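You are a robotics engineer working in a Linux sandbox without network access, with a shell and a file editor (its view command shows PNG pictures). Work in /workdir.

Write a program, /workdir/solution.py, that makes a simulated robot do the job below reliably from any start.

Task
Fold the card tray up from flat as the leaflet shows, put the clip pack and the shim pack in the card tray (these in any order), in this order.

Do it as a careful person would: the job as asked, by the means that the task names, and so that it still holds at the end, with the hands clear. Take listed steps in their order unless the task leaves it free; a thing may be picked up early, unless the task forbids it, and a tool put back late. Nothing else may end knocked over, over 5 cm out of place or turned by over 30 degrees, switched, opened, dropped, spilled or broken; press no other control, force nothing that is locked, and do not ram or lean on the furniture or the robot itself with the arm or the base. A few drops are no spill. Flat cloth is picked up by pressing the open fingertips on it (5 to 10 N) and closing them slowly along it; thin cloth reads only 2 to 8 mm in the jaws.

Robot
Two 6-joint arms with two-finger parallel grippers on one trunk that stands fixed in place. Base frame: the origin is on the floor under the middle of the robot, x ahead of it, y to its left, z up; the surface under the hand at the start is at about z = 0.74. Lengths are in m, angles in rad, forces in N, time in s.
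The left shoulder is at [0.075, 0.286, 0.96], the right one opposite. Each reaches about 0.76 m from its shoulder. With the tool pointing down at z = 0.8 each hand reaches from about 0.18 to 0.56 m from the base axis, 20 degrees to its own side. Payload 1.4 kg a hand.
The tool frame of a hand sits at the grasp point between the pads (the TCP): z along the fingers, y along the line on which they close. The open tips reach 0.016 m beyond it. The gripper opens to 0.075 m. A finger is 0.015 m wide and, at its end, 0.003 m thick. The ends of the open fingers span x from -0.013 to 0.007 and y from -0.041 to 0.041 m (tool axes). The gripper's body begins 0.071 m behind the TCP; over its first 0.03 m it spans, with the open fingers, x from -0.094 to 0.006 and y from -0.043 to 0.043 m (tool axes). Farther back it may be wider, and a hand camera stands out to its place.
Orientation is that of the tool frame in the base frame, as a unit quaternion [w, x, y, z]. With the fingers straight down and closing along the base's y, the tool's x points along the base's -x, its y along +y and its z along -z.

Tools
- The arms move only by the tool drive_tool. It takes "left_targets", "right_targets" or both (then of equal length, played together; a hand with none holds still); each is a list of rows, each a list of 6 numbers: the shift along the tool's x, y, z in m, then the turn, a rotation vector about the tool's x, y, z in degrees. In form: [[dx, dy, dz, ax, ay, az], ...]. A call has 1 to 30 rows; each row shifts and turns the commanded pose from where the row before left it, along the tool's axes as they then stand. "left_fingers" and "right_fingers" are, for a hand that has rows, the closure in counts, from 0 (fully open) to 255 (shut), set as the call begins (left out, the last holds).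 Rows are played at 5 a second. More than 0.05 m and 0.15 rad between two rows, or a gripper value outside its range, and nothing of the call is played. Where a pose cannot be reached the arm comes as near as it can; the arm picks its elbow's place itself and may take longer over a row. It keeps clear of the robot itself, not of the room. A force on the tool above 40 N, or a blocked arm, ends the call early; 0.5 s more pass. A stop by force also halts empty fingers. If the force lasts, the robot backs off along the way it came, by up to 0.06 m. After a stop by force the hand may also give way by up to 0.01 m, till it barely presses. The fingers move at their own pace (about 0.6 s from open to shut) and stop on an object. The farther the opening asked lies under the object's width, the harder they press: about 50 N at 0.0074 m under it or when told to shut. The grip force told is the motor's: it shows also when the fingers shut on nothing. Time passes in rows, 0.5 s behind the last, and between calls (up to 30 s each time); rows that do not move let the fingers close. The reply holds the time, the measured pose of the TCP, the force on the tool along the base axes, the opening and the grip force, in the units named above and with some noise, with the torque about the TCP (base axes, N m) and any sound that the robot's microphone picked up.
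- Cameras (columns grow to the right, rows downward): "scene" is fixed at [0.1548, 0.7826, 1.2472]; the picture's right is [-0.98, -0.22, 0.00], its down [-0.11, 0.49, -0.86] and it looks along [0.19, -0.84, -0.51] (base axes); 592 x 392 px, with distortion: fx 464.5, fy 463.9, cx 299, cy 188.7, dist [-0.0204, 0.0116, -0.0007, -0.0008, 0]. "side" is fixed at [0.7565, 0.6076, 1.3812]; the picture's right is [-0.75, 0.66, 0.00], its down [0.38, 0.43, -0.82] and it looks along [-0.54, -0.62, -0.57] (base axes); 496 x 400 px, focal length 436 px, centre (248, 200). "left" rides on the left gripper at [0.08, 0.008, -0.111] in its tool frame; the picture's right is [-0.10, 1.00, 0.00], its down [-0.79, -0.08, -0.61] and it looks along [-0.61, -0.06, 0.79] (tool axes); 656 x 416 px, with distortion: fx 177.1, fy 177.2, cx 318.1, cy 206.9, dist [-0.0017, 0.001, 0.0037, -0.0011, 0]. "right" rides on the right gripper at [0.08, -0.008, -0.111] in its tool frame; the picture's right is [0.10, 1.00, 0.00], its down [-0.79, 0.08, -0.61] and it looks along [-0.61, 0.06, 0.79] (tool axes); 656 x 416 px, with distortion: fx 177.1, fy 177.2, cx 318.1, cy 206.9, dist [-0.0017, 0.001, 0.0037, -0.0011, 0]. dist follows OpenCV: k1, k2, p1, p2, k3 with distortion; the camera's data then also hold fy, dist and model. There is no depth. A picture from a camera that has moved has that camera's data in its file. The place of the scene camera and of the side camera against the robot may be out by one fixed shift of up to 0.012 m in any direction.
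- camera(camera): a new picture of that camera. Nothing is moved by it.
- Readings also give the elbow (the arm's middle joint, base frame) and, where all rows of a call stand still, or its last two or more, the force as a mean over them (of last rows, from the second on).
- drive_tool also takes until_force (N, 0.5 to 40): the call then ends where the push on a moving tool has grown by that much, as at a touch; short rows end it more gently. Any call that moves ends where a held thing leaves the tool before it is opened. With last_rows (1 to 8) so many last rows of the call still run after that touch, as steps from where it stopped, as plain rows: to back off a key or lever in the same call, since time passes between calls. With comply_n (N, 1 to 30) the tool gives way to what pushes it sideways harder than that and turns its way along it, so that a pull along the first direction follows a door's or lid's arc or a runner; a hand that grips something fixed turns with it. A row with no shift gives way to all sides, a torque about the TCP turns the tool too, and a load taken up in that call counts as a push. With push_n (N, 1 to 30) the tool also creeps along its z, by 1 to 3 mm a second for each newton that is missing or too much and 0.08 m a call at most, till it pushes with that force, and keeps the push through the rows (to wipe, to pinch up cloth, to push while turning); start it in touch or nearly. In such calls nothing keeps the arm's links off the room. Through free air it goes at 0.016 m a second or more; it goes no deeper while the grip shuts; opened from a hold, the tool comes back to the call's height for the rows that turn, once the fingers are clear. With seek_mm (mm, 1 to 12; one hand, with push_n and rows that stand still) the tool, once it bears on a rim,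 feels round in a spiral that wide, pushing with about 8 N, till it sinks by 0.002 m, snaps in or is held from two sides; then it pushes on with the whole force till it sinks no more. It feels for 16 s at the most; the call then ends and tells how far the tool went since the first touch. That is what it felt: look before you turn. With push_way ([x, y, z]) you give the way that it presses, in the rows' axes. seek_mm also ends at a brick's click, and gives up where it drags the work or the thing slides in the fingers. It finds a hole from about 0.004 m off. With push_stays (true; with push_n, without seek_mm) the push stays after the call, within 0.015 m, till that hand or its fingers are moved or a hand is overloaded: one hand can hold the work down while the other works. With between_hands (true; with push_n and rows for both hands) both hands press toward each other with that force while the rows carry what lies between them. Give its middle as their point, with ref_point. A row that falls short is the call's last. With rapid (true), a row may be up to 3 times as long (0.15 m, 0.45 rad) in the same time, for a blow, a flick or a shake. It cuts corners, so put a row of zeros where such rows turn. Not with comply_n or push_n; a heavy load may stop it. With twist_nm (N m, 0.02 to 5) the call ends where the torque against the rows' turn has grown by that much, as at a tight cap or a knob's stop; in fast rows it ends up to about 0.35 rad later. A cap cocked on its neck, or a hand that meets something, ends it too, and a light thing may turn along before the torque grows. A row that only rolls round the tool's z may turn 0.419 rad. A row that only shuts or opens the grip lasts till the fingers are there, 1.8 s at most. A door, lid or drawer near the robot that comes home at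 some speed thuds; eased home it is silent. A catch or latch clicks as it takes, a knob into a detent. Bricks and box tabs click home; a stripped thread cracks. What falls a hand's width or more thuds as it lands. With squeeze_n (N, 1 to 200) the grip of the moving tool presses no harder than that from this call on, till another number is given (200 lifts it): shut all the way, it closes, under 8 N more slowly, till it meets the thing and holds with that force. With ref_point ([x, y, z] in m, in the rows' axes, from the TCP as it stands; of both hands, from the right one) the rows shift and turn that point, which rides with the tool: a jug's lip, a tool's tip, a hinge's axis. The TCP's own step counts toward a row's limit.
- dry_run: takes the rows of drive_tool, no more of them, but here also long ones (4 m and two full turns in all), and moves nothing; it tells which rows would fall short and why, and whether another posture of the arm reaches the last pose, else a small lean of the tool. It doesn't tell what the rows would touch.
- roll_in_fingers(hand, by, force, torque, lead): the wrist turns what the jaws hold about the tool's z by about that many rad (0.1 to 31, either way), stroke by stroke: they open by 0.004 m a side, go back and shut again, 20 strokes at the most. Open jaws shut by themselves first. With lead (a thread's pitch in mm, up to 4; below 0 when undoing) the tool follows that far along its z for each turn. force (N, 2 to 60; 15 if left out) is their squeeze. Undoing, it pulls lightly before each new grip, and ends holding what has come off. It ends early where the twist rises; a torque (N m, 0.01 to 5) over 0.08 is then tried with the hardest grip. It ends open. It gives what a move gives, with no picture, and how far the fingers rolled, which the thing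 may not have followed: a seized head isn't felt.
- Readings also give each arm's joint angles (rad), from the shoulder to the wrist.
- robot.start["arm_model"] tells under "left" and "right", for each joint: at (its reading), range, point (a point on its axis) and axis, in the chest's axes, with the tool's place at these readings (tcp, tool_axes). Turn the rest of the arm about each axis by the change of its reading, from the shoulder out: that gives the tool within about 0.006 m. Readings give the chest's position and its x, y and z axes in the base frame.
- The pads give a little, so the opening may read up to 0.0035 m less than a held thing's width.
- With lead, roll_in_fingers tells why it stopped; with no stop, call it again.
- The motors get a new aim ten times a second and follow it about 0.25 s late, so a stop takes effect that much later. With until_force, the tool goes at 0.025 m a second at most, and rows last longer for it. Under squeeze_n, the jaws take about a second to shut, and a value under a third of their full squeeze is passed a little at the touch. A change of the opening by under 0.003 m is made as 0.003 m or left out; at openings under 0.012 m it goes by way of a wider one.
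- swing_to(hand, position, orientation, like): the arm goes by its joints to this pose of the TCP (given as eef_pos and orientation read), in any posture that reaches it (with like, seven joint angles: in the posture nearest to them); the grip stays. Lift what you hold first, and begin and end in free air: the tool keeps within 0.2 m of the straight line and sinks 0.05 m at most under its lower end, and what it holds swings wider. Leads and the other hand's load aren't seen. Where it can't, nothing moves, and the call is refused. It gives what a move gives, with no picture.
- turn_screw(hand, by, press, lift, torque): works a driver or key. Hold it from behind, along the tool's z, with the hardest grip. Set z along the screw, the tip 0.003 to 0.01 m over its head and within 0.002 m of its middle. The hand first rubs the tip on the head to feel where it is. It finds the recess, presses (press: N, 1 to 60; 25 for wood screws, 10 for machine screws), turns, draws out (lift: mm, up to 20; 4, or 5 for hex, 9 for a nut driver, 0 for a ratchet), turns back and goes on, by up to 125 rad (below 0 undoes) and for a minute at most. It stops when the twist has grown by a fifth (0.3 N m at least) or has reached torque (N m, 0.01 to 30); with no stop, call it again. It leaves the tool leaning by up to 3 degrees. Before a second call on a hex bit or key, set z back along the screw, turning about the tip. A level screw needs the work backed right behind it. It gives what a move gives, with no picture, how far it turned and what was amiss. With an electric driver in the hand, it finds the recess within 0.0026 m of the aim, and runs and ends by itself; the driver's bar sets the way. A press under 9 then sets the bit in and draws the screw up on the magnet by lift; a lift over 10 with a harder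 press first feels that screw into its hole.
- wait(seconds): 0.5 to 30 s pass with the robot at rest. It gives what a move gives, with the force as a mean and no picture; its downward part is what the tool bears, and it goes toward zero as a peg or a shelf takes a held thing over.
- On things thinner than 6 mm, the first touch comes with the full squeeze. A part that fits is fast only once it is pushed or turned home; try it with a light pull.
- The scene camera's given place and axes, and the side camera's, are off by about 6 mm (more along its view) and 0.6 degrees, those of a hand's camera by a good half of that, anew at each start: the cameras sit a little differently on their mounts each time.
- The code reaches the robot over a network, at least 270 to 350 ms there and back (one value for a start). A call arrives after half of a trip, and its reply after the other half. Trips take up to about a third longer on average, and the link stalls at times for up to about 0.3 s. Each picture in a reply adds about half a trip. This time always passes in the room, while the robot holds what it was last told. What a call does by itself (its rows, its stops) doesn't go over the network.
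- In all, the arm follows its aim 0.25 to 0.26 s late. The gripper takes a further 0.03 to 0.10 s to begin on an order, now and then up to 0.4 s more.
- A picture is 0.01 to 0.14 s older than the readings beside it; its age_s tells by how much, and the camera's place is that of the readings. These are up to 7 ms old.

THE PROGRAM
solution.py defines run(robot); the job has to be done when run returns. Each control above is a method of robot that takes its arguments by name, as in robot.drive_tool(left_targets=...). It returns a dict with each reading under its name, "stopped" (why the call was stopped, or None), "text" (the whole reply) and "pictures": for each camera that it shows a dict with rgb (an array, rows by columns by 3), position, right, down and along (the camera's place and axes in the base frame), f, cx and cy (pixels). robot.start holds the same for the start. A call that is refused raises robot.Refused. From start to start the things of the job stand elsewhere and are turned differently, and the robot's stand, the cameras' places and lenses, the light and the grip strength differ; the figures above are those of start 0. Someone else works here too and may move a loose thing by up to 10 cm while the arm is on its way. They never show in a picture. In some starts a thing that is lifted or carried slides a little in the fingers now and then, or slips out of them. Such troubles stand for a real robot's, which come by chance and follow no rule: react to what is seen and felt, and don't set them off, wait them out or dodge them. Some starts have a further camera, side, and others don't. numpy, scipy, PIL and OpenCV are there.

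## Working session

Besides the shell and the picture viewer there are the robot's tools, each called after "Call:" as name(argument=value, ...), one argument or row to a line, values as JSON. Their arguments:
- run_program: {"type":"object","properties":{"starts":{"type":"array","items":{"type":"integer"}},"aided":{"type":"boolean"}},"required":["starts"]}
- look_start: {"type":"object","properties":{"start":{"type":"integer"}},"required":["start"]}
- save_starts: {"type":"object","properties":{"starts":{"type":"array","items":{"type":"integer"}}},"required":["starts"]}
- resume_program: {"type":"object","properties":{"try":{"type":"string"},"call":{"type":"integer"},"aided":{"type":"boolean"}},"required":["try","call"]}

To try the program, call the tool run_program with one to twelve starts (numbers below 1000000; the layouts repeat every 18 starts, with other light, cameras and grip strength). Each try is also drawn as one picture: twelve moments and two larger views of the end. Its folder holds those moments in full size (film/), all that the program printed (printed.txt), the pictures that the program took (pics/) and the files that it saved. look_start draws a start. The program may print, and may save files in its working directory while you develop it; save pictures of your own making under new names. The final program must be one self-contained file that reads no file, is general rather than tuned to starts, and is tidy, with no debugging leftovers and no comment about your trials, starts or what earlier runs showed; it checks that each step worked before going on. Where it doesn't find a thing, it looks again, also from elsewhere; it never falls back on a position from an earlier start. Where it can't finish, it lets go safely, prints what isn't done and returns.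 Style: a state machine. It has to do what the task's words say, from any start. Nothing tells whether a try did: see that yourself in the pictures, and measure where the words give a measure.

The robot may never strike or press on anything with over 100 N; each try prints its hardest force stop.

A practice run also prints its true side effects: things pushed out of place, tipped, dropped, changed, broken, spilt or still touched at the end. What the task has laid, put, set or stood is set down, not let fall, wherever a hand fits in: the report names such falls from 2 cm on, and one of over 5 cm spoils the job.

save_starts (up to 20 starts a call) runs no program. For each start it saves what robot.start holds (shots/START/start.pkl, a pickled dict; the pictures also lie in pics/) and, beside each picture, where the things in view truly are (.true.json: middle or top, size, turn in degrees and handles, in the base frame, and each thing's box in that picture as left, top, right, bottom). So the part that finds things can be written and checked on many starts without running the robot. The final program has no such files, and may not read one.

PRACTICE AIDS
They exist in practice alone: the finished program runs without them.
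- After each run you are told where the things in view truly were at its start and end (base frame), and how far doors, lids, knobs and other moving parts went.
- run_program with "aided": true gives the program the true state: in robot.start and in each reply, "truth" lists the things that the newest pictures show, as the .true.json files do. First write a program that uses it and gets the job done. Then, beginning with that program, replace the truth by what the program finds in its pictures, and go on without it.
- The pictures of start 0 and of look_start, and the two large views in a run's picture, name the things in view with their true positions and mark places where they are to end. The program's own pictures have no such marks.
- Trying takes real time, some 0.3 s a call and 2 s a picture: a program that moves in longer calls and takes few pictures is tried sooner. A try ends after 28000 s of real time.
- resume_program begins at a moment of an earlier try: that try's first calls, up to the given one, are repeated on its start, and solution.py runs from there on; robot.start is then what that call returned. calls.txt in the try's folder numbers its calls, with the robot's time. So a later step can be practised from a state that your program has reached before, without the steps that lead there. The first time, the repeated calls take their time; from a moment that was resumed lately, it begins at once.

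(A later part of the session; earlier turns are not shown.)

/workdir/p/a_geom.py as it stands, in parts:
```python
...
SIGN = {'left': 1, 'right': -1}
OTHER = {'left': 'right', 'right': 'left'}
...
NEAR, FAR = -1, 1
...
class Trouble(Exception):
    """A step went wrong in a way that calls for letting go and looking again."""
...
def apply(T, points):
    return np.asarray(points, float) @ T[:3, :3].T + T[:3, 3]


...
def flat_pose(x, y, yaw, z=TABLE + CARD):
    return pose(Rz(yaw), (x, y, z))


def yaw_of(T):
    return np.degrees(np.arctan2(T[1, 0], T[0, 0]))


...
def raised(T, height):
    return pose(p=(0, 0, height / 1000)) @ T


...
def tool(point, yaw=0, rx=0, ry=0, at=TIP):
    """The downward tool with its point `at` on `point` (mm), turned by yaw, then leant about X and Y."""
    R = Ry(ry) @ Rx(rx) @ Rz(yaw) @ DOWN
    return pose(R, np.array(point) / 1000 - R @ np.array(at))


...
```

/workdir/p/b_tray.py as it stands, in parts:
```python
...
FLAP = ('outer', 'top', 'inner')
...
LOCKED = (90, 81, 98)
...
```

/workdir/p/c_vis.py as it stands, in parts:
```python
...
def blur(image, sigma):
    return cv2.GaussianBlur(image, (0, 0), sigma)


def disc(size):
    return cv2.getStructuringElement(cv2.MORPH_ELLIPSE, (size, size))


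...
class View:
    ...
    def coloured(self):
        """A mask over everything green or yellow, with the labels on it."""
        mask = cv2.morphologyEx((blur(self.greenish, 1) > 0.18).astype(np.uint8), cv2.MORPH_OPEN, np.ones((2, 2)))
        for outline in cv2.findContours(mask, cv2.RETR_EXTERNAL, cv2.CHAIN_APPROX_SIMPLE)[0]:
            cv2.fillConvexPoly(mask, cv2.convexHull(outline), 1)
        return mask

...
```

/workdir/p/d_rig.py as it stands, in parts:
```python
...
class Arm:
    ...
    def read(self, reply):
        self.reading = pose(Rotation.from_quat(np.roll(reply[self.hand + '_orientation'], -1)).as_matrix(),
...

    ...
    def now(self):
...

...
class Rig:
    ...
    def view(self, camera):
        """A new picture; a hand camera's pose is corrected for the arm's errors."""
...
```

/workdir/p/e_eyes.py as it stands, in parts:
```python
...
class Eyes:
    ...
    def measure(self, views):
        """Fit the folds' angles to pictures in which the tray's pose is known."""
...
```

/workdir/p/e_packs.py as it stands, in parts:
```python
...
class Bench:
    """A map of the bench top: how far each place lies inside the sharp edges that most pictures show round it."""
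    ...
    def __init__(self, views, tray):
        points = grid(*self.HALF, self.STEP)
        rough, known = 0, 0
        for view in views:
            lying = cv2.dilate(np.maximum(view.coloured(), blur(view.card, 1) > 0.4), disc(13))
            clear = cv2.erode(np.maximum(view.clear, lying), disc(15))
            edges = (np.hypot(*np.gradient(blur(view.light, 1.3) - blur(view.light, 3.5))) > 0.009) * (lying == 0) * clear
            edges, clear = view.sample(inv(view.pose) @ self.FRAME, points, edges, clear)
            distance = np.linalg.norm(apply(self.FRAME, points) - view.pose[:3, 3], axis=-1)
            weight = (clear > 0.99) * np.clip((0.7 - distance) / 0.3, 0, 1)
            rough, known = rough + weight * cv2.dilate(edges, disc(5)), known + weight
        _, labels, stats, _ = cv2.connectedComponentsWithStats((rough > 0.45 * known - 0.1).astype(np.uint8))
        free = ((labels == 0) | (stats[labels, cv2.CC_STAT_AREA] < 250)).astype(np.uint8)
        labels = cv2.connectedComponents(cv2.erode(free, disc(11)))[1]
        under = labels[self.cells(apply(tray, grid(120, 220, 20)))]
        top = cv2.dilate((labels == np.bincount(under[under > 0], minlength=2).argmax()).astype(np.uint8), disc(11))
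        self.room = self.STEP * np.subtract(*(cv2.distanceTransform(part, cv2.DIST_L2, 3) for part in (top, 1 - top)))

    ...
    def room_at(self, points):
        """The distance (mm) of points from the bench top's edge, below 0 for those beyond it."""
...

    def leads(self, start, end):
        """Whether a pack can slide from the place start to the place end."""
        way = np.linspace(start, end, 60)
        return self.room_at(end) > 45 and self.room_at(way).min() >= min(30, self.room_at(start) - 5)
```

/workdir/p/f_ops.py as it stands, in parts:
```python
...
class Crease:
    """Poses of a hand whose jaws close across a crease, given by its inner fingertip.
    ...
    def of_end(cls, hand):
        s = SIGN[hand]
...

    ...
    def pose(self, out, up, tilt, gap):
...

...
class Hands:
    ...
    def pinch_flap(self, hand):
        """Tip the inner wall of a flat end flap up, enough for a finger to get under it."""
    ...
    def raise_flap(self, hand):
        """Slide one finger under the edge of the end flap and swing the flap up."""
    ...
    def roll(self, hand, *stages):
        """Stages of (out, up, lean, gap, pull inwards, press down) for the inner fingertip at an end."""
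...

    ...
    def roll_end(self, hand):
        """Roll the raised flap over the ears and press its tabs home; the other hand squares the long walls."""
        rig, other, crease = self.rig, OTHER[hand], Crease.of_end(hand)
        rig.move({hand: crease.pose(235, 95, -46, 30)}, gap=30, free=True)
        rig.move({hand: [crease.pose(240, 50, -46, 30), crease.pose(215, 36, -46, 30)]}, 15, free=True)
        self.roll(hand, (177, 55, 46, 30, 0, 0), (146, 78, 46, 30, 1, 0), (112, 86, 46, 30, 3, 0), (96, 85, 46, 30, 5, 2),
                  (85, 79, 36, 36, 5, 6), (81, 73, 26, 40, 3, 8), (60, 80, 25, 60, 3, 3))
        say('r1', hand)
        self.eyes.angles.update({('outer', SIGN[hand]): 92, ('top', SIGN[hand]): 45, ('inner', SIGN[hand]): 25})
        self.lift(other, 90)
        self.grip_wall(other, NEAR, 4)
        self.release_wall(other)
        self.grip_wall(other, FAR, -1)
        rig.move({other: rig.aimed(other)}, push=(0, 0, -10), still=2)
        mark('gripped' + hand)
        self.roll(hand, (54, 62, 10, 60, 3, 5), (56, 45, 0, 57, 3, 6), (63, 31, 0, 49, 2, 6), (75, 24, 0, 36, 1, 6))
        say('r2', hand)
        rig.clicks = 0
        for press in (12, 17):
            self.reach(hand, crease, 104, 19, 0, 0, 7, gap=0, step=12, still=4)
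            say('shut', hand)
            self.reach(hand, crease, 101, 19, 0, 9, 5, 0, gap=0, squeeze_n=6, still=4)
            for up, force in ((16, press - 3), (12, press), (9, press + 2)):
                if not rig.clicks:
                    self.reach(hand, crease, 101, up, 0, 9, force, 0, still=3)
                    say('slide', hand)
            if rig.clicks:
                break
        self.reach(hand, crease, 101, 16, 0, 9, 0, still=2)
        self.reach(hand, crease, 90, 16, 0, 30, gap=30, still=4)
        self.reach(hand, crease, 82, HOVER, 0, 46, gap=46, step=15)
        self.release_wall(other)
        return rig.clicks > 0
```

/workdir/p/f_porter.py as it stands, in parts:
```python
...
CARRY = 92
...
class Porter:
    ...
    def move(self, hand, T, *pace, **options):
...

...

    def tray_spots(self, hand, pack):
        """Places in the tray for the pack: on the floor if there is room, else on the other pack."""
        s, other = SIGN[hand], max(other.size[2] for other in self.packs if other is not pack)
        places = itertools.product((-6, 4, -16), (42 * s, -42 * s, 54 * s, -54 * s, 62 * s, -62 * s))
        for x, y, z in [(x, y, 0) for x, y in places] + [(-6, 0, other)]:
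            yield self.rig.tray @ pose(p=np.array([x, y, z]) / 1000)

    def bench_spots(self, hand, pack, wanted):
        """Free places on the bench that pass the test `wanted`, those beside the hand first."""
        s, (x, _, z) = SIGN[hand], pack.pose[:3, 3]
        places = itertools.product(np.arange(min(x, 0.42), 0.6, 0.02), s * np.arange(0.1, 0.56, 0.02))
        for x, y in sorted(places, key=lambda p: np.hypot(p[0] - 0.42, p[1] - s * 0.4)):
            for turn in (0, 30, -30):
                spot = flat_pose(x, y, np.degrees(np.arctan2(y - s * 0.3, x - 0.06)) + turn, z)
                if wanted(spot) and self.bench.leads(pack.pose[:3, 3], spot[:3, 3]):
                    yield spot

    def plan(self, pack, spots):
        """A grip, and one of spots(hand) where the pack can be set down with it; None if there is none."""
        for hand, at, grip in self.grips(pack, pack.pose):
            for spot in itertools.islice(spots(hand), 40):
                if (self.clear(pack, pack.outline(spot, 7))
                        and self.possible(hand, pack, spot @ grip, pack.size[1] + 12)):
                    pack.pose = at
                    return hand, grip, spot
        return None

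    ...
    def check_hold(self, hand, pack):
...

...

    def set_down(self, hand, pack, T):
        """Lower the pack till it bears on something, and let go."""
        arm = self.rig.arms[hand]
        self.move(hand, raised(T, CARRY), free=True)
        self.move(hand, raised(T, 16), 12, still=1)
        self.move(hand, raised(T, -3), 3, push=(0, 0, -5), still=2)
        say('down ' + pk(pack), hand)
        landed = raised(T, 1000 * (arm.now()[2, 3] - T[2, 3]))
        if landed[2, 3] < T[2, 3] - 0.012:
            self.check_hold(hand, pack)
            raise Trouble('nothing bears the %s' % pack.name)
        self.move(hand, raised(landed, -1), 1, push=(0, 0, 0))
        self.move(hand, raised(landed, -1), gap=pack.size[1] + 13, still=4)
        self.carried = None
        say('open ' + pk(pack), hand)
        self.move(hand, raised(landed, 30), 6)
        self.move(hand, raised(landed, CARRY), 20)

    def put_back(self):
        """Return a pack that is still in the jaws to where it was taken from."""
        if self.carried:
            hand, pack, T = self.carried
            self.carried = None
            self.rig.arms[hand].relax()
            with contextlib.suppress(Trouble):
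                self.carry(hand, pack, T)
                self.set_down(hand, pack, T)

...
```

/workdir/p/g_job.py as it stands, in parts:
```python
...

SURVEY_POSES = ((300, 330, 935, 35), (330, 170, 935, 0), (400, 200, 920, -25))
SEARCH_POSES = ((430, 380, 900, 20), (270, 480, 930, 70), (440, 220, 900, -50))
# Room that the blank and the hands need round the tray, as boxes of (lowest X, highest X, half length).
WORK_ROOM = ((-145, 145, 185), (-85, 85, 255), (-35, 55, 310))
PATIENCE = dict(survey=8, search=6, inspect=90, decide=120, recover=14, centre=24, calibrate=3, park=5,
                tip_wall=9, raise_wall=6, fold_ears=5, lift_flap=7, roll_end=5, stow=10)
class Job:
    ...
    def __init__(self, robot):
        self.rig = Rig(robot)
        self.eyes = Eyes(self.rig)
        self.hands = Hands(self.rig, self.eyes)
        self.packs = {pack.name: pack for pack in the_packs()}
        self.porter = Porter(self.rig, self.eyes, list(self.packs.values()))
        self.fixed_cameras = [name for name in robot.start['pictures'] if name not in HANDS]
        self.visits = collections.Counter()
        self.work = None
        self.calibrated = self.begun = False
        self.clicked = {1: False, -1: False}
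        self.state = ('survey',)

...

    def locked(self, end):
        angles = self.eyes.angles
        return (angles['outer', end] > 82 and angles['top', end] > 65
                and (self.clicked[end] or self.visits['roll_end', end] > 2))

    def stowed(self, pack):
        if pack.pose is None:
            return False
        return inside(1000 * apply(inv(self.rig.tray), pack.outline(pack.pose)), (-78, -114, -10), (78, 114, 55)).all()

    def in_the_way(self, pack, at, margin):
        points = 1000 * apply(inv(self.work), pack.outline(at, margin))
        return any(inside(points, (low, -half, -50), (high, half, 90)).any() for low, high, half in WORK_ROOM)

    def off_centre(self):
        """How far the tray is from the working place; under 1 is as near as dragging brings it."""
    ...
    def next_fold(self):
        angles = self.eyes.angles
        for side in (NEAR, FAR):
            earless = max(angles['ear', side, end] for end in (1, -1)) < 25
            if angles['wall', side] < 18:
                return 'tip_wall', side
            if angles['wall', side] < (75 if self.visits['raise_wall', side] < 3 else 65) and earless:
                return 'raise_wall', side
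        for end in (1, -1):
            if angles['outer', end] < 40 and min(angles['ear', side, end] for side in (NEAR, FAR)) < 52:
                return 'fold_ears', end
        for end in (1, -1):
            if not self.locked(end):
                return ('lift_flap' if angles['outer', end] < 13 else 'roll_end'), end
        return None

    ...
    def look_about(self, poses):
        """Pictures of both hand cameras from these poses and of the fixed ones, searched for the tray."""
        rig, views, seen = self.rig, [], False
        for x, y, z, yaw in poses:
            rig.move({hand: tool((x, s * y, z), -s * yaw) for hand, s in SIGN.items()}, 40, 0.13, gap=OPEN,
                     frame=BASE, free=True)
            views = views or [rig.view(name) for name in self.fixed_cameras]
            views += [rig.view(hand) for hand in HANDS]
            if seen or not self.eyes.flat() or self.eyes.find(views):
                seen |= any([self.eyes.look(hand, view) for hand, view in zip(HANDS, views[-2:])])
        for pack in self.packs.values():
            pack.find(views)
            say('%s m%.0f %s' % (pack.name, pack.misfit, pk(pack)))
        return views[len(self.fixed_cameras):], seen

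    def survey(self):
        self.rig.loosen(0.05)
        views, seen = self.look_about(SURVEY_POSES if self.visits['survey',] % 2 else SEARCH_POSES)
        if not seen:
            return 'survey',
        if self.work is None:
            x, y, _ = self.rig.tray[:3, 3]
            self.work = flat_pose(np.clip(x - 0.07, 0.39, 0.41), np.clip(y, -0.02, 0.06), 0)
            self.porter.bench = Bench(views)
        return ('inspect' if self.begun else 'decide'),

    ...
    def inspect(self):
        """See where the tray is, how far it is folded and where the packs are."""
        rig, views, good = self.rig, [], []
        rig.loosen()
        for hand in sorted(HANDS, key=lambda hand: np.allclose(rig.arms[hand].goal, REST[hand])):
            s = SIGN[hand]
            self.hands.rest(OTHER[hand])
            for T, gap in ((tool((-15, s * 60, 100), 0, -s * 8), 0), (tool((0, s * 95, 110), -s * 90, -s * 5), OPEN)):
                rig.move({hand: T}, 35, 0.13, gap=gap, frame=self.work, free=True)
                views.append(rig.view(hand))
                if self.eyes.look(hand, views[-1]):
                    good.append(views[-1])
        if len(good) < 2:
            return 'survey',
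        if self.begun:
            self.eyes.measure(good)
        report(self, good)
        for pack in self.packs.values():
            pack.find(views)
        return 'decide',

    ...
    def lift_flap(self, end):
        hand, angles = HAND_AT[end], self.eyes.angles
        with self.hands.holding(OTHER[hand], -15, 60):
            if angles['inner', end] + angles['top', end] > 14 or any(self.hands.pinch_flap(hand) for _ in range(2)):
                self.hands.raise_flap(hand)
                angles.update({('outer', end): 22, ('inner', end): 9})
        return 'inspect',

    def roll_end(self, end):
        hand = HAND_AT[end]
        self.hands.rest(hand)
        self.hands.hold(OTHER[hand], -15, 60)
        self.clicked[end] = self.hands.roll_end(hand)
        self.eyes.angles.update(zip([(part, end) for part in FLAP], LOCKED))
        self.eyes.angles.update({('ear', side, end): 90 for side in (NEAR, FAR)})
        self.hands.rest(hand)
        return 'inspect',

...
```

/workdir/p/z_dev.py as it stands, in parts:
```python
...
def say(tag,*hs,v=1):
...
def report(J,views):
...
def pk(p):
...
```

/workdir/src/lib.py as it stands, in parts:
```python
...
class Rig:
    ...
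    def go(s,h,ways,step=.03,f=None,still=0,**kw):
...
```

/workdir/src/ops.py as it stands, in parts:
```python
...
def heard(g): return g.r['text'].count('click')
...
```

View /workdir/v/a.png

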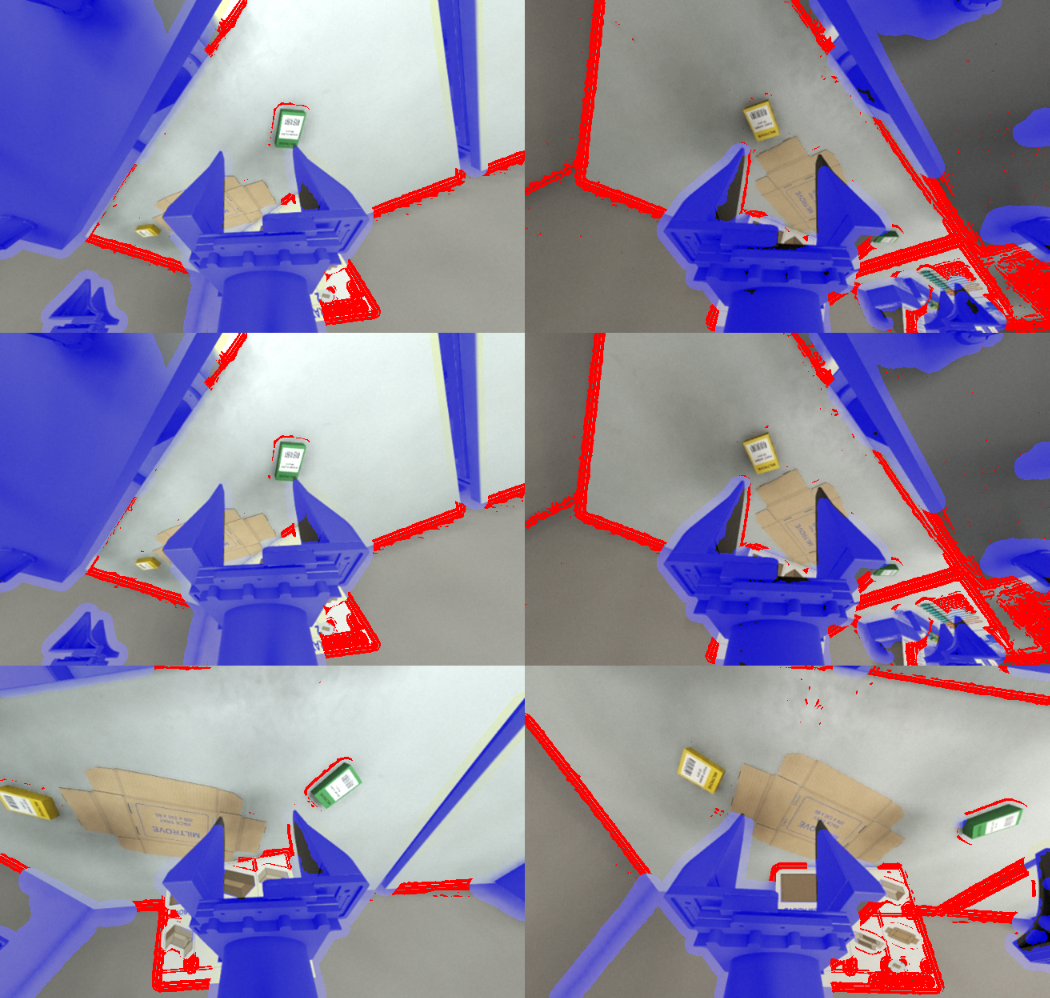

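```bash
cd /workdir && cat > ed.py <<'P'
def sub(f,a,b,n=1):
    s=open('/workdir/p/'+f).read();assert s.count(a)>=1,(f,a);open('/workdir/p/'+f,'w').write(s.replace(a,b) if n==0 else s.replace(a,b,n))
def between(f,a,b,new):
    s=open('/workdir/p/'+f).read();i=s.index(a);j=s.index(b,i+len(a)) if b else len(s);open('/workdir/p/'+f,'w').write(s[:i]+new+s[j:])
P
python3 - <<'P'
from ed import *
sub('e_packs.py',"lying = cv2.dilate(np.maximum(view.coloured(), blur(view.card, 1) > 0.4), disc(13))",
 "card = (blur(view.card, 1) > 0.4) & (np.exp(view.light) > 0.4 * view.white)\n            lying = cv2.dilate(np.maximum(view.coloured(), card), disc(17))")
sub('e_packs.py',"clear = cv2.erode(np.maximum(view.clear, lying), disc(15))","clear = cv2.erode(np.maximum(view.clear, lying), disc(19))")
sub('e_packs.py',"""    def leads(self""","""    def best_pose(self, x, y, points):
        \"\"\"A pose at (x, y), turned only as far as it takes to bring these points (mm) over the bench top.\"\"\"
        def cost(T):
            return np.maximum(0, 10 - self.room_at(apply(T, np.array(points) / 1000))).sum() + 9 * abs(yaw_of(T))
        return min((flat_pose(x, y, yaw) for yaw in range(-14, 15, 7)), key=cost)

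    def leads(self""")
sub('g_job.py',"SURVEY_POSES = ((300, 330, 935, 35), (330, 170, 935, 0), (400, 200, 920, -25))\nSEARCH_POSES = ((430, 380, 900, 20), (270, 480, 930, 70), (440, 220, 900, -50))",
"# Poses (x, y, z, yaw, lean) of the left hand, mirrored for the right one.\nSURVEY_POSES = ((330, 170, 935, 0, 0), (400, 200, 920, -25, 0), (380, 330, 925, -50, 20), (300, 330, 935, 35, 0))\nSEARCH_POSES = ((440, 220, 900, -50, 0), (400, 350, 900, 20, 0), (250, 450, 940, 70, 0))")
sub('g_job.py',"for x, y, z, yaw in poses:","for x, y, z, yaw, lean in poses:")
sub('g_job.py',"tool((x, s * y, z), -s * yaw) for","tool((x, s * y, z), -s * yaw, 0, -lean) for")
sub('g_job.py',"""            self.work = flat_pose(np.clip(x - 0.07, 0.39, 0.41), np.clip(y, -0.02, 0.06), 0)
            self.porter.bench = Bench(views)""","""            self.porter.bench = bench = Bench(views, self.rig.tray)
            self.work = bench.best_pose(np.clip(x - 0.07, 0.39, 0.41), np.clip(y, -0.02, 0.06), ELBOW_ROOM)""")
sub('g_job.py',"PATIENCE = dict(","ELBOW_ROOM = [(0, s * y, 0) for s in (1, -1) for y in (265, 350, 440)]\nPATIENCE = dict(")
between('g_job.py',"    def locked(self","    def stowed","""    def locked(self, end):
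        \"\"\"Whether an end stands upright by itself after its tabs clicked, or after it was pressed home twice.\"\"\"
        return self.eyes.angles['outer', end] > 78 and (self.clicks[end] > 1 or self.visits['roll_end', end] > 1)

    def curl(self, end):
        return self.eyes.angles['top', end] + self.eyes.angles['inner', end]

    def take_as_locked(self, end):
        angles = self.eyes.angles
        angles.update(zip([(part, end) for part in FLAP], LOCKED))
        for side in (NEAR, FAR):
            angles['ear', side, end] = 90
            angles['wall', side] = min(angles['wall', side], 90)

""")
sub('g_job.py',"self.clicked = {1: False, -1: False}","self.clicks, self.tipped = {1: 0, -1: 0}, {1: False, -1: False}")
sub('g_job.py',"if angles['outer', end] < 40 and min(","if angles['outer', end] < 35 and self.curl(end) < 45 and min(")
sub('g_job.py',"""            self.eyes.measure(good)
        report(self, good)
""","""            self.eyes.measure(good)
        report(self, good)
        for end in filter(self.locked, (1, -1)):
            self.take_as_locked(end)
""")
sub('g_job.py',"""            if angles['inner', end] + angles['top', end] > 14 or any(self.hands.pinch_flap(hand) for _ in range(2)):
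                self.hands.raise_flap(hand)
                angles.update({('outer', end): 22, ('inner', end): 9})
""","""            if not self.tipped[end] and self.curl(end) < 18:
                self.tipped[end] = any(self.hands.pinch_flap(hand) for _ in range(2))
            if self.tipped[end] or self.curl(end) >= 18:
                self.hands.raise_flap(hand)
                self.tipped[end] = False
                angles.update({('outer', end): 22, ('inner', end): max(9, angles['inner', end])})
""")
sub('g_job.py',"""        self.clicked[end] = self.hands.roll_end(hand)
        self.eyes.angles.update(zip([(part, end) for part in FLAP], LOCKED))
        self.eyes.angles.update({('ear', side, end): 90 for side in (NEAR, FAR)})
""","""        self.clicks[end] += self.hands.roll_end(hand, self.curl(end) > 60)
        self.take_as_locked(end)
""")
# roll
between('f_ops.py',"    def roll_end(self","        say('r1', hand)",'''    def roll_end(self, hand, curled):
        """Roll the raised flap over the ears and press its tabs home; gives the number of clicks heard.

        The other hand, which holds the tray down at first, squares the long walls meanwhile.
        """
        rig, other, crease = self.rig, OTHER[hand], Crease.of_end(hand)
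        if curled:
            rig.move({hand: crease.pose(170, 110, -46, 60)}, gap=60, free=True)
            rig.move({hand: crease.pose(160, 76, -46, 60)}, 15, free=True)
            self.roll(hand, (110, 80, 46, 60, 0, 0), (82, 86, 46, 60, 3, 0), (70, 86, 40, 60, 5, 0), (60, 80, 25, 60, 3, 3))
        else:
            rig.move({hand: crease.pose(250, 95, -46, 8)}, gap=8, free=True)
            rig.move({hand: [crease.pose(out, up, -46, 8) for out, up in ((254, 40), (242, 21), (218, 21))]}, 12, free=True)
            self.roll(hand, (207, 45, 46, 16, 0, 0), (180, 67, 46, 30, 0, 0), (146, 78, 46, 30, 1, 0),
                      (112, 86, 46, 30, 3, 0), (96, 85, 46, 30, 5, 2), (85, 79, 36, 36, 5, 6), (81, 73, 26, 40, 3, 8),
                      (60, 80, 25, 60, 3, 3))
''')
sub('f_ops.py',"                if not rig.clicks:","                if rig.clicks < 2:")
sub('f_ops.py',"            if rig.clicks:\n","            if rig.clicks > 1:\n")
sub('f_ops.py',"        return rig.clicks > 0","        return rig.clicks")
# porter
between('f_porter.py',"    def tray_spots","    def plan(",'''    def tray_spots(self, hand, pack):
        """Places on the tray's floor for the pack, those at the hand's own end first."""
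        s = SIGN[hand]
        for x, y in itertools.product((-6, 4, -16), (42, -42, 47, -47, 36, -36, 25, -25, 10, -10)):
            yield self.rig.tray @ pose(p=(x / 1000, s * y / 1000, 0))

    def bench_spots(self, hand, pack, wanted):
        """Free places on the bench that pass the test `wanted`, those beside the hand first."""
        s, (x, _, z) = SIGN[hand], pack.pose[:3, 3]
        places = itertools.product(np.arange(min(x, 0.42), 0.64, 0.02), s * np.arange(0, 0.56, 0.02))
        for x, y in sorted(places, key=lambda p: np.hypot(p[0] - 0.42, p[1] - s * 0.4)):
            for turn in (0, 30, -30):
                spot = flat_pose(x, y, np.degrees(np.arctan2(y - s * 0.3, x - 0.06)) + turn, z)
                if wanted(spot) and self.bench.room_at(spot[:3, 3]) > 50:
                    yield spot

''')
between('f_porter.py',"    def set_down","    def put_back",'''    def set_down(self, hand, pack, T):
        """Lower the pack till it bears on something, and let go."""
        arm = self.rig.arms[hand]
        self.move(hand, raised(T, CARRY), free=True)
        self.move(hand, raised(T, 14), 12, still=2)
        say('low ' + pk(pack), hand)
        if arm.now()[2, 3] > T[2, 3] + 0.026:
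            raise Trouble('something is in the way of the %s' % pack.name)
        for height in range(8, -30, -6):
            before = arm.reading[2, 3]
            self.move(hand, raised(T, height), 3, still=2)
            say('down ' + pk(pack), hand)
            if before - arm.reading[2, 3] < 0.003 and height < 8:
                break
        else:
            self.check_hold(hand, pack)
            raise Trouble('nothing bears the %s' % pack.name)
        self.move(hand, raised(T, height + 1), gap=pack.size[1] + 13, still=4)
        self.carried = None
        say('open ' + pk(pack), hand)
        self.move(hand, raised(T, 30), 6)
        self.move(hand, raised(T, CARRY), 20)

''')
P
python3 tb1.py 072_start1 072_start3 072_start5 072_start13; ./mk2.sh all
```

```text
runs/072_start1 [121, 101, 98, 96, 153] 0.0
runs/072_start3 [0, 0, 0, 0, 0] 0.0
runs/072_start5 [622, 477, 340, 201, 95] 13.999999999999998
runs/072_start13 [202, 139, 139, 139, 202] 0.0
```

Call:
run_program(
  starts=[19,21,31,0],
  aided=true,
)

```text
start 19: the program ran to its end; ended at 1722 s after 775 calls; force stops 0; side effects: none; picture: runs/073_start19/film.png
truly, at the start (base frame, m): card tray middle [0.532, 0.108, 0.741], turned -73.0 degrees; clip pack middle [0.646, 0.534, 0.753], turned -12.0 degrees; card tray inside top [0.536, 0.109, 0.743], turned -73.0 degrees; shim pack middle [0.563, -0.222, 0.751], turned 106.0 degrees; card tray left inner wall middle [0.469, 0.307, 0.741], turned to 0.0 degrees (shut 90.0, open 0.0); card tray left wall top middle [0.48, 0.274, 0.741], turned to 0.0 degrees (shut 90.0, open 0.0); card tray left front ear middle [0.399, 0.207, 0.741], turned to 0.0 degrees (shut 90.0, open 0.0)
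truly, at the end (base frame, m): card tray middle [0.413, 0.056, 0.741], turned -86.0 degrees; clip pack middle [0.646, 0.534, 0.753], turned -12.0 degrees; card tray inside top [0.417, 0.056, 0.743], turned -86.0 degrees; shim pack middle [0.563, -0.222, 0.751], turned 106.0 degrees; card tray left wall top middle [0.401, 0.212, 0.785], turned to 48.8 degrees (shut 90.0, open 0.0); card tray left inner wall middle [0.403, 0.185, 0.804], turned to 62.2 degrees (shut 90.0, open 0.0); card tray left front ear middle [0.362, 0.164, 0.776], turned to 77.5 degrees (shut 90.0, open 0.0); card tray left outer wall middle [0.403, 0.188, 0.762], turned to 39.9 degrees (shut 90.0, open 0.0); card tray left back ear middle [0.445, 0.17, 0.775], turned to 78.6 degrees (shut 90.0, open 0.0); card tray right inner wall middle [0.428, -0.153, 0.742], turned to 0.0 degrees (shut 90.0, open 0.0); card tray right wall top middle [0.426, -0.118, 0.742], turned to 0.1 degrees (shut 90.0, open 0.0); card tray right front ear middle [0.379, -0.058, 0.776], turned to 78.0 degrees (shut 90.0, open 0.0); card tray front wall middle [0.341, 0.051, 0.773], turned to 81.1 degrees (shut 90.0, open 0.0); card tray right outer wall middle [0.423, -0.084, 0.742], turned to 0.0 degrees (shut 90.0, open 0.0); card tray right back ear middle [0.463, -0.056, 0.775], turned to 70.2 degrees (shut 90.0, open 0.0); card tray back wall middle [0.483, 0.061, 0.773], turned to 83.4 degrees (shut 90.0, open 0.0)
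truly, parts that move: card tray left inner wall turns from 90 (shut) to 0 (open) degrees: 0 at the start, 0 to 113.4 on the way, 62.2 at the end; card tray left wall top turns from 90 (shut) to 0 (open) degrees: 0 at the start, -4.1 to 96.4 on the way, 48.8 at the end; card tray left front ear turns from 90 (shut) to 0 (open) degrees: 0 at the start, -12.2 to 145.5 on the way, 77.5 at the end; card tray front wall turns from 90 (shut) to 0 (open) degrees: 0 at the start, 0 to 140.8 on the way, 81.1 at the end; card tray left outer wall turns from 90 (shut) to 0 (open) degrees: 0 at the start, -0.1 to 94.8 on the way, 39.9 at the end; card tray right front ear turns from 90 (shut) to 0 (open) degrees: 0 at the start, -12.2 to 171.2 on the way, 78 at the end; card tray left back ear turns from 90 (shut) to 0 (open) degrees: 0 at the start, -18.9 to 144 on the way, 78.6 at the end; card tray right inner wall turns from 90 (shut) to 0 (open) degrees: 0 at the start, 0 to 0.1 on the way, 0 at the end
* Not done: the tray is not folded; the clip pack is not in the tray; the shim pack is not in the tray.

start 21: the program ran to its end; ended at 1187 s after 545 calls; force stops 0; side effects: none; picture: runs/073_start21/film.png
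truly, at the start (base frame, m): card tray middle [0.359, 0.169, 0.741], turned -62.0 degrees; clip pack middle [0.448, 0.469, 0.753], turned -74.0 degrees; card tray inside top [0.363, 0.17, 0.743], turned -62.0 degrees; shim pack middle [0.45, -0.2, 0.751], turned 65.0 degrees; card tray left inner wall middle [0.26, 0.353, 0.741], turned to 0.0 degrees (shut 90.0, open 0.0); card tray left wall top middle [0.276, 0.322, 0.741], turned to 0.0 degrees (shut 90.0, open 0.0); card tray left outer wall middle [0.293, 0.292, 0.741], turned to 0.0 degrees (shut 90.0, open 0.0); card tray left back ear middle [0.381, 0.333, 0.741], turned to 0.0 degrees (shut 90.0, open 0.0); card tray left front ear middle [0.21, 0.241, 0.741], turned to 0.0 degrees (shut 90.0, open 0.0); card tray right front ear middle [0.338, 0.004, 0.741], turned to 0.0 degrees (shut 90.0, open 0.0); card tray right inner wall middle [0.459, -0.016, 0.741], turned to 0.0 degrees (shut 90.0, open 0.0)
truly, at the end (base frame, m): card tray middle [0.395, 0.068, 0.741], turned -87.0 degrees; clip pack middle [0.38, 0.113, 0.756], turned -87.0 degrees; card tray inside top [0.399, 0.068, 0.743], turned -87.0 degrees; shim pack middle [0.411, -0.395, 0.751], turned 74.0 degrees; card tray left wall top middle [0.391, 0.173, 0.805], turned to 80.5 degrees (shut 90.0, open 0.0); card tray left front ear middle [0.355, 0.171, 0.771], turned to 89.6 degrees (shut 90.0, open 0.0); card tray left outer wall middle [0.39, 0.176, 0.773], turned to 89.6 degrees (shut 90.0, open 0.0); card tray left inner wall middle [0.391, 0.169, 0.775], turned to 98.7 degrees (shut 90.0, open 0.0); card tray left back ear middle [0.427, 0.174, 0.772], turned to 89.6 degrees (shut 90.0, open 0.0); card tray front wall middle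 [0.329, 0.065, 0.773], turned to 90.8 degrees (shut 90.0, open 0.0); card tray right wall top middle [0.4, -0.038, 0.805], turned to 80.1 degrees (shut 90.0, open 0.0); card tray right front ear middle [0.364, -0.039, 0.771], turned to 89.6 degrees (shut 90.0, open 0.0); card tray right outer wall middle [0.4, -0.041, 0.773], turned to 89.6 degrees (shut 90.0, open 0.0); card tray right inner wall middle [0.4, -0.034, 0.775], turned to 99.1 degrees (shut 90.0, open 0.0); card tray back wall middle [0.462, 0.07, 0.773], turned to 89.9 degrees (shut 90.0, open 0.0); card tray right back ear middle [0.436, -0.036, 0.772], turned to 89.6 degrees (shut 90.0, open 0.0)
truly, parts that move: card tray left inner wall turns from 90 (shut) to 0 (open) degrees: 0 at the start, -0.1 to 109.8 on the way, 98.7 at the end; card tray left wall top turns from 90 (shut) to 0 (open) degrees: 0 at the start, 0 to 98.9 on the way, 80.5 at the end; card tray left outer wall turns from 90 (shut) to 0 (open) degrees: 0 at the start, -0.1 to 94.5 on the way, 89.6 at the end; card tray left back ear turns from 90 (shut) to 0 (open) degrees: 0 at the start, -11.9 to 142.3 on the way, 89.6 at the end; card tray left front ear turns from 90 (shut) to 0 (open) degrees: 0 at the start, -12 to 143 on the way, 89.6 at the end; card tray right front ear turns from 90 (shut) to 0 (open) degrees: 0 at the start, -12 to 147.2 on the way, 89.6 at the end; card tray right inner wall turns from 90 (shut) to 0 (open) degrees: 0 at the start, -0.2 to 107.1 on the way, 99.1 at the end; card tray front wall turns from 90 (shut) to 0 (open) degrees: 0 at the start, 0 to 140.6 on the way, 90.8 at the end
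* The tray is folded and both packs are in it.

start 31: the program ran to its end; ended at 1319 s after 598 calls; force stops 0; side effects: none; picture: runs/073_start31/film.png
truly, at the start (base frame, m): card tray middle [0.505, 0.031, 0.741], turned -110.0 degrees; clip pack middle [0.562, 0.328, 0.753], turned -21.0 degrees; card tray inside top [0.508, 0.029, 0.743], turned -110.0 degrees; shim pack middle [0.597, -0.29, 0.751], turned -6.0 degrees; card tray right inner wall middle [0.432, -0.166, 0.741], turned to 0.0 degrees (shut 90.0, open 0.0); card tray right wall top middle [0.444, -0.133, 0.741], turned to 0.0 degrees (shut 90.0, open 0.0); card tray left front ear middle [0.461, 0.191, 0.741], turned to 0.0 degrees (shut 90.0, open 0.0); card tray right outer wall middle [0.456, -0.101, 0.741], turned to 0.0 degrees (shut 90.0, open 0.0)
truly, at the end (base frame, m): card tray middle [0.422, 0.034, 0.741], turned -92.0 degrees; clip pack middle [0.415, 0.077, 0.756], turned -92.0 degrees; card tray inside top [0.426, 0.034, 0.743], turned -92.0 degrees; shim pack middle [0.409, -0.005, 0.754], turned -92.0 degrees; card tray left wall top middle [0.426, 0.139, 0.805], turned to 80.6 degrees (shut 90.0, open 0.0); card tray left front ear middle [0.39, 0.14, 0.771], turned to 89.6 degrees (shut 90.0, open 0.0); card tray left outer wall middle [0.426, 0.142, 0.773], turned to 89.6 degrees (shut 90.0, open 0.0); card tray left inner wall middle [0.426, 0.135, 0.774], turned to 98.6 degrees (shut 90.0, open 0.0); card tray left back ear middle [0.463, 0.138, 0.772], turned to 89.6 degrees (shut 90.0, open 0.0); card tray right wall top middle [0.419, -0.071, 0.805], turned to 80.8 degrees (shut 90.0, open 0.0); card tray right front ear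 middle [0.383, -0.07, 0.771], turned to 89.6 degrees (shut 90.0, open 0.0); card tray right outer wall middle [0.419, -0.074, 0.773], turned to 89.6 degrees (shut 90.0, open 0.0); card tray right inner wall middle [0.419, -0.067, 0.774], turned to 98.5 degrees (shut 90.0, open 0.0); card tray front wall middle [0.356, 0.036, 0.773], turned to 90.6 degrees (shut 90.0, open 0.0); card tray right back ear middle [0.456, -0.072, 0.772], turned to 89.6 degrees (shut 90.0, open 0.0); card tray back wall middle [0.489, 0.032, 0.773], turned to 89.1 degrees (shut 90.0, open 0.0)
truly, parts that move: card tray right inner wall turns from 90 (shut) to 0 (open) degrees: 0 at the start, -0.1 to 111.3 on the way, 98.5 at the end; card tray right wall top turns from 90 (shut) to 0 (open) degrees: 0 at the start, 0 to 99.5 on the way, 80.8 at the end; card tray left front ear turns from 90 (shut) to 0 (open) degrees: 0 at the start, -30.6 to 148.2 on the way, 89.6 at the end; card tray right outer wall turns from 90 (shut) to 0 (open) degrees: 0 at the start, -0.1 to 90.4 on the way, 89.6 at the end; card tray right front ear turns from 90 (shut) to 0 (open) degrees: 0 at the start, -30.6 to 149 on the way, 89.6 at the end; card tray front wall turns from 90 (shut) to 0 (open) degrees: 0 at the start, 0 to 147.7 on the way, 90.6 at the end; card tray right back ear turns from 90 (shut) to 0 (open) degrees: 0 at the start, -15.6 to 149.2 on the way, 89.6 at the end; card tray left outer wall turns from 90 (shut) to 0 (open) degrees: 0 at the start, -0.1 to 92.8 on the way, 89.6 at the end
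* The tray is folded and both packs are in it.

start 0: the program ran to its end; ended at 1246 s after 566 calls; force stops 0; side effects: none; picture: runs/073_start0/film.png
truly, at the start (base frame, m): card tray middle [0.337, -0.027, 0.741], turned 101.0 degrees; clip pack middle [0.322, 0.342, 0.753], turned 62.0 degrees; card tray inside top [0.333, -0.028, 0.743], turned 101.0 degrees; shim pack middle [0.411, -0.395, 0.751], turned 164.0 degrees; card tray right back ear middle [0.217, 0.088, 0.741], turned to 0.0 degrees (shut 90.0, open 0.0); card tray right outer wall middle [0.311, 0.11, 0.741], turned to 0.0 degrees (shut 90.0, open 0.0); card tray right wall top middle [0.305, 0.145, 0.741], turned to 0.0 degrees (shut 90.0, open 0.0); card tray right inner wall middle [0.299, 0.178, 0.741], turned to 0.0 degrees (shut 90.0, open 0.0); card tray back wall middle [0.24, -0.045, 0.741], turned to 0.0 degrees (shut 90.0, open 0.0); card tray right front ear middle [0.408, 0.123, 0.741], turned to 0.0 degrees (shut 90.0, open 0.0); card tray front wall middle [0.434, -0.009, 0.741], turned to 0.0 degrees (shut 90.0, open 0.0); card tray left back ear middle [0.266, -0.177, 0.741], turned to 0.0 degrees (shut 90.0, open 0.0); card tray left outer wall middle [0.363, -0.165, 0.741], turned to 0.0 degrees (shut 90.0, open 0.0); card tray left inner wall middle [0.375, -0.233, 0.741], turned to 0.0 degrees (shut 90.0, open 0.0); card tray left wall top middle [0.369, -0.199, 0.741], turned to 0.0 degrees (shut 90.0, open 0.0); card tray left front ear middle [0.457, -0.142, 0.741], turned to 0.0 degrees (shut 90.0, open 0.0)
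truly, at the end (base frame, m): card tray middle [0.406, -0.018, 0.741], turned 90.0 degrees; clip pack middle [0.398, 0.027, 0.756], turned 91.0 degrees; card tray inside top [0.402, -0.018, 0.743], turned 90.0 degrees; shim pack middle [0.392, -0.059, 0.754], turned 90.0 degrees; card tray left wall top middle [0.406, -0.123, 0.805], turned to 81.8 degrees (shut 90.0, open 0.0); card tray left back ear middle [0.37, -0.123, 0.771], turned to 89.6 degrees (shut 90.0, open 0.0); card tray left outer wall middle [0.406, -0.126, 0.773], turned to 89.6 degrees (shut 90.0, open 0.0); card tray left inner wall middle [0.406, -0.119, 0.774], turned to 97.5 degrees (shut 90.0, open 0.0); card tray right wall top middle [0.406, 0.088, 0.805], turned to 81.4 degrees (shut 90.0, open 0.0); card tray left front ear middle [0.442, -0.123, 0.772], turned to 89.6 degrees (shut 90.0, open 0.0); card tray right back ear middle [0.369, 0.087, 0.771], turned to 89.6 degrees (shut 90.0, open 0.0); card tray right outer wall middle [0.406, 0.091, 0.773], turned to 89.6 degrees (shut 90.0, open 0.0); card tray right inner wall middle [0.406, 0.084, 0.774], turned to 97.9 degrees (shut 90.0, open 0.0); card tray right front ear middle [0.442, 0.087, 0.772], turned to 89.6 degrees (shut 90.0, open 0.0); card tray back wall middle [0.34, -0.018, 0.773], turned to 90.7 degrees (shut 90.0, open 0.0); card tray front wall middle [0.472, -0.018, 0.773], turned to 90.2 degrees (shut 90.0, open 0.0)
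truly, parts that move: card tray right back ear turns from 90 (shut) to 0 (open) degrees: 0 at the start, -14.7 to 150.5 on the way, 89.6 at the end; card tray right outer wall turns from 90 (shut) to 0 (open) degrees: 0 at the start, -0.1 to 94.4 on the way, 89.6 at the end; card tray right wall top turns from 90 (shut) to 0 (open) degrees: 0 at the start, 0 to 98.7 on the way, 81.4 at the end; card tray right inner wall turns from 90 (shut) to 0 (open) degrees: 0 at the start, -0.1 to 109.1 on the way, 97.9 at the end; card tray back wall turns from 90 (shut) to 0 (open) degrees: 0 at the start, 0 to 141.9 on the way, 90.7 at the end; card tray right front ear turns from 90 (shut) to 0 (open) degrees: 0 at the start, -16.1 to 142 on the way, 89.6 at the end; card tray front wall turns from 90 (shut) to 0 (open) degrees: 0 at the start, 0 to 142.3 on the way, 90.2 at the end; card tray left back ear turns from 90 (shut) to 0 (open) degrees: 0 at the start, -14.7 to 145.5 on the way, 89.6 at the end
* The tray is folded and both packs are in it.
```

```bash
cd /workdir; ls; ls runs | tail -12; wc -l p/*.py; cat tr.sh; cat mk2.sh
```

```text
__pycache__
an1.py
an2.py
an3.py
an4.py
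an5.py
an6.py
an7.py
an8.py
an9.py
cov.py
ds1.py
dump.py
e1.py
ed.py
est1.py
est2.py
est3.py
lib.py
lv.py
mk.sh
mk2.sh
mont.py
p
pics
reach2.py
rect0.py
rect1.py
res1.py
res2.pkl
runs
scan1.py
shots
sim.py
sim2.py
simp.py
solution.py
src
start0
summ.py
tb1.py
tb2.py
tm.npy
top.py
tp1.py
tp2.py
tr.sh
trace.txt
txt.py
v
x
071_start10
071_start2
071_start8
071_start9
072_start1
072_start13
072_start3
072_start5
073_start0
073_start19
073_start21
073_start31
  172 p/a_geom.py
   78 p/b_tray.py
  169 p/c_vis.py
  288 p/d_rig.py
  165 p/e_eyes.py
  114 p/e_packs.py
  337 p/f_ops.py
  189 p/f_porter.py
  282 p/g_job.py
   89 p/z_dev.py
 1883 total
grep -v '^look.*ok' runs/$1*/trace.txt | grep -v MARK | sed -E 's/[LR][bf]E=[0-9-]+ //g; s/off\(.*//; s/[LR]I=9[89] [LR]O=90 [LR]T=8[01] //' | cut -c1-160
#!/bin/bash
# usage: mk2.sh exp [rundir mark]
cd /workdir; python3 - "$@" <<'P'
import sys,pickle,base64,zlib,glob
s=''.join(open(n).read() for n in sorted(glob.glob('p/[a-z]_*.py')))
st=None
if len(sys.argv)>2:
    r=glob.glob('runs/%s*'%sys.argv[2])[0];st=pickle.load(open(r+'/states.pkl','rb'))[sys.argv[3]];print('resume',r,'call',st['n'])
s+='STATE=pickle.loads(__import__("zlib").decompress(__import__("base64").b64decode(%r)))\n'%base64.b64encode(zlib.compress(pickle.dumps(st)))
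s+=open(f'x/{sys.argv[1]}.py').read();open('solution.py','w').write(s);compile(s,'s','exec')
P
```

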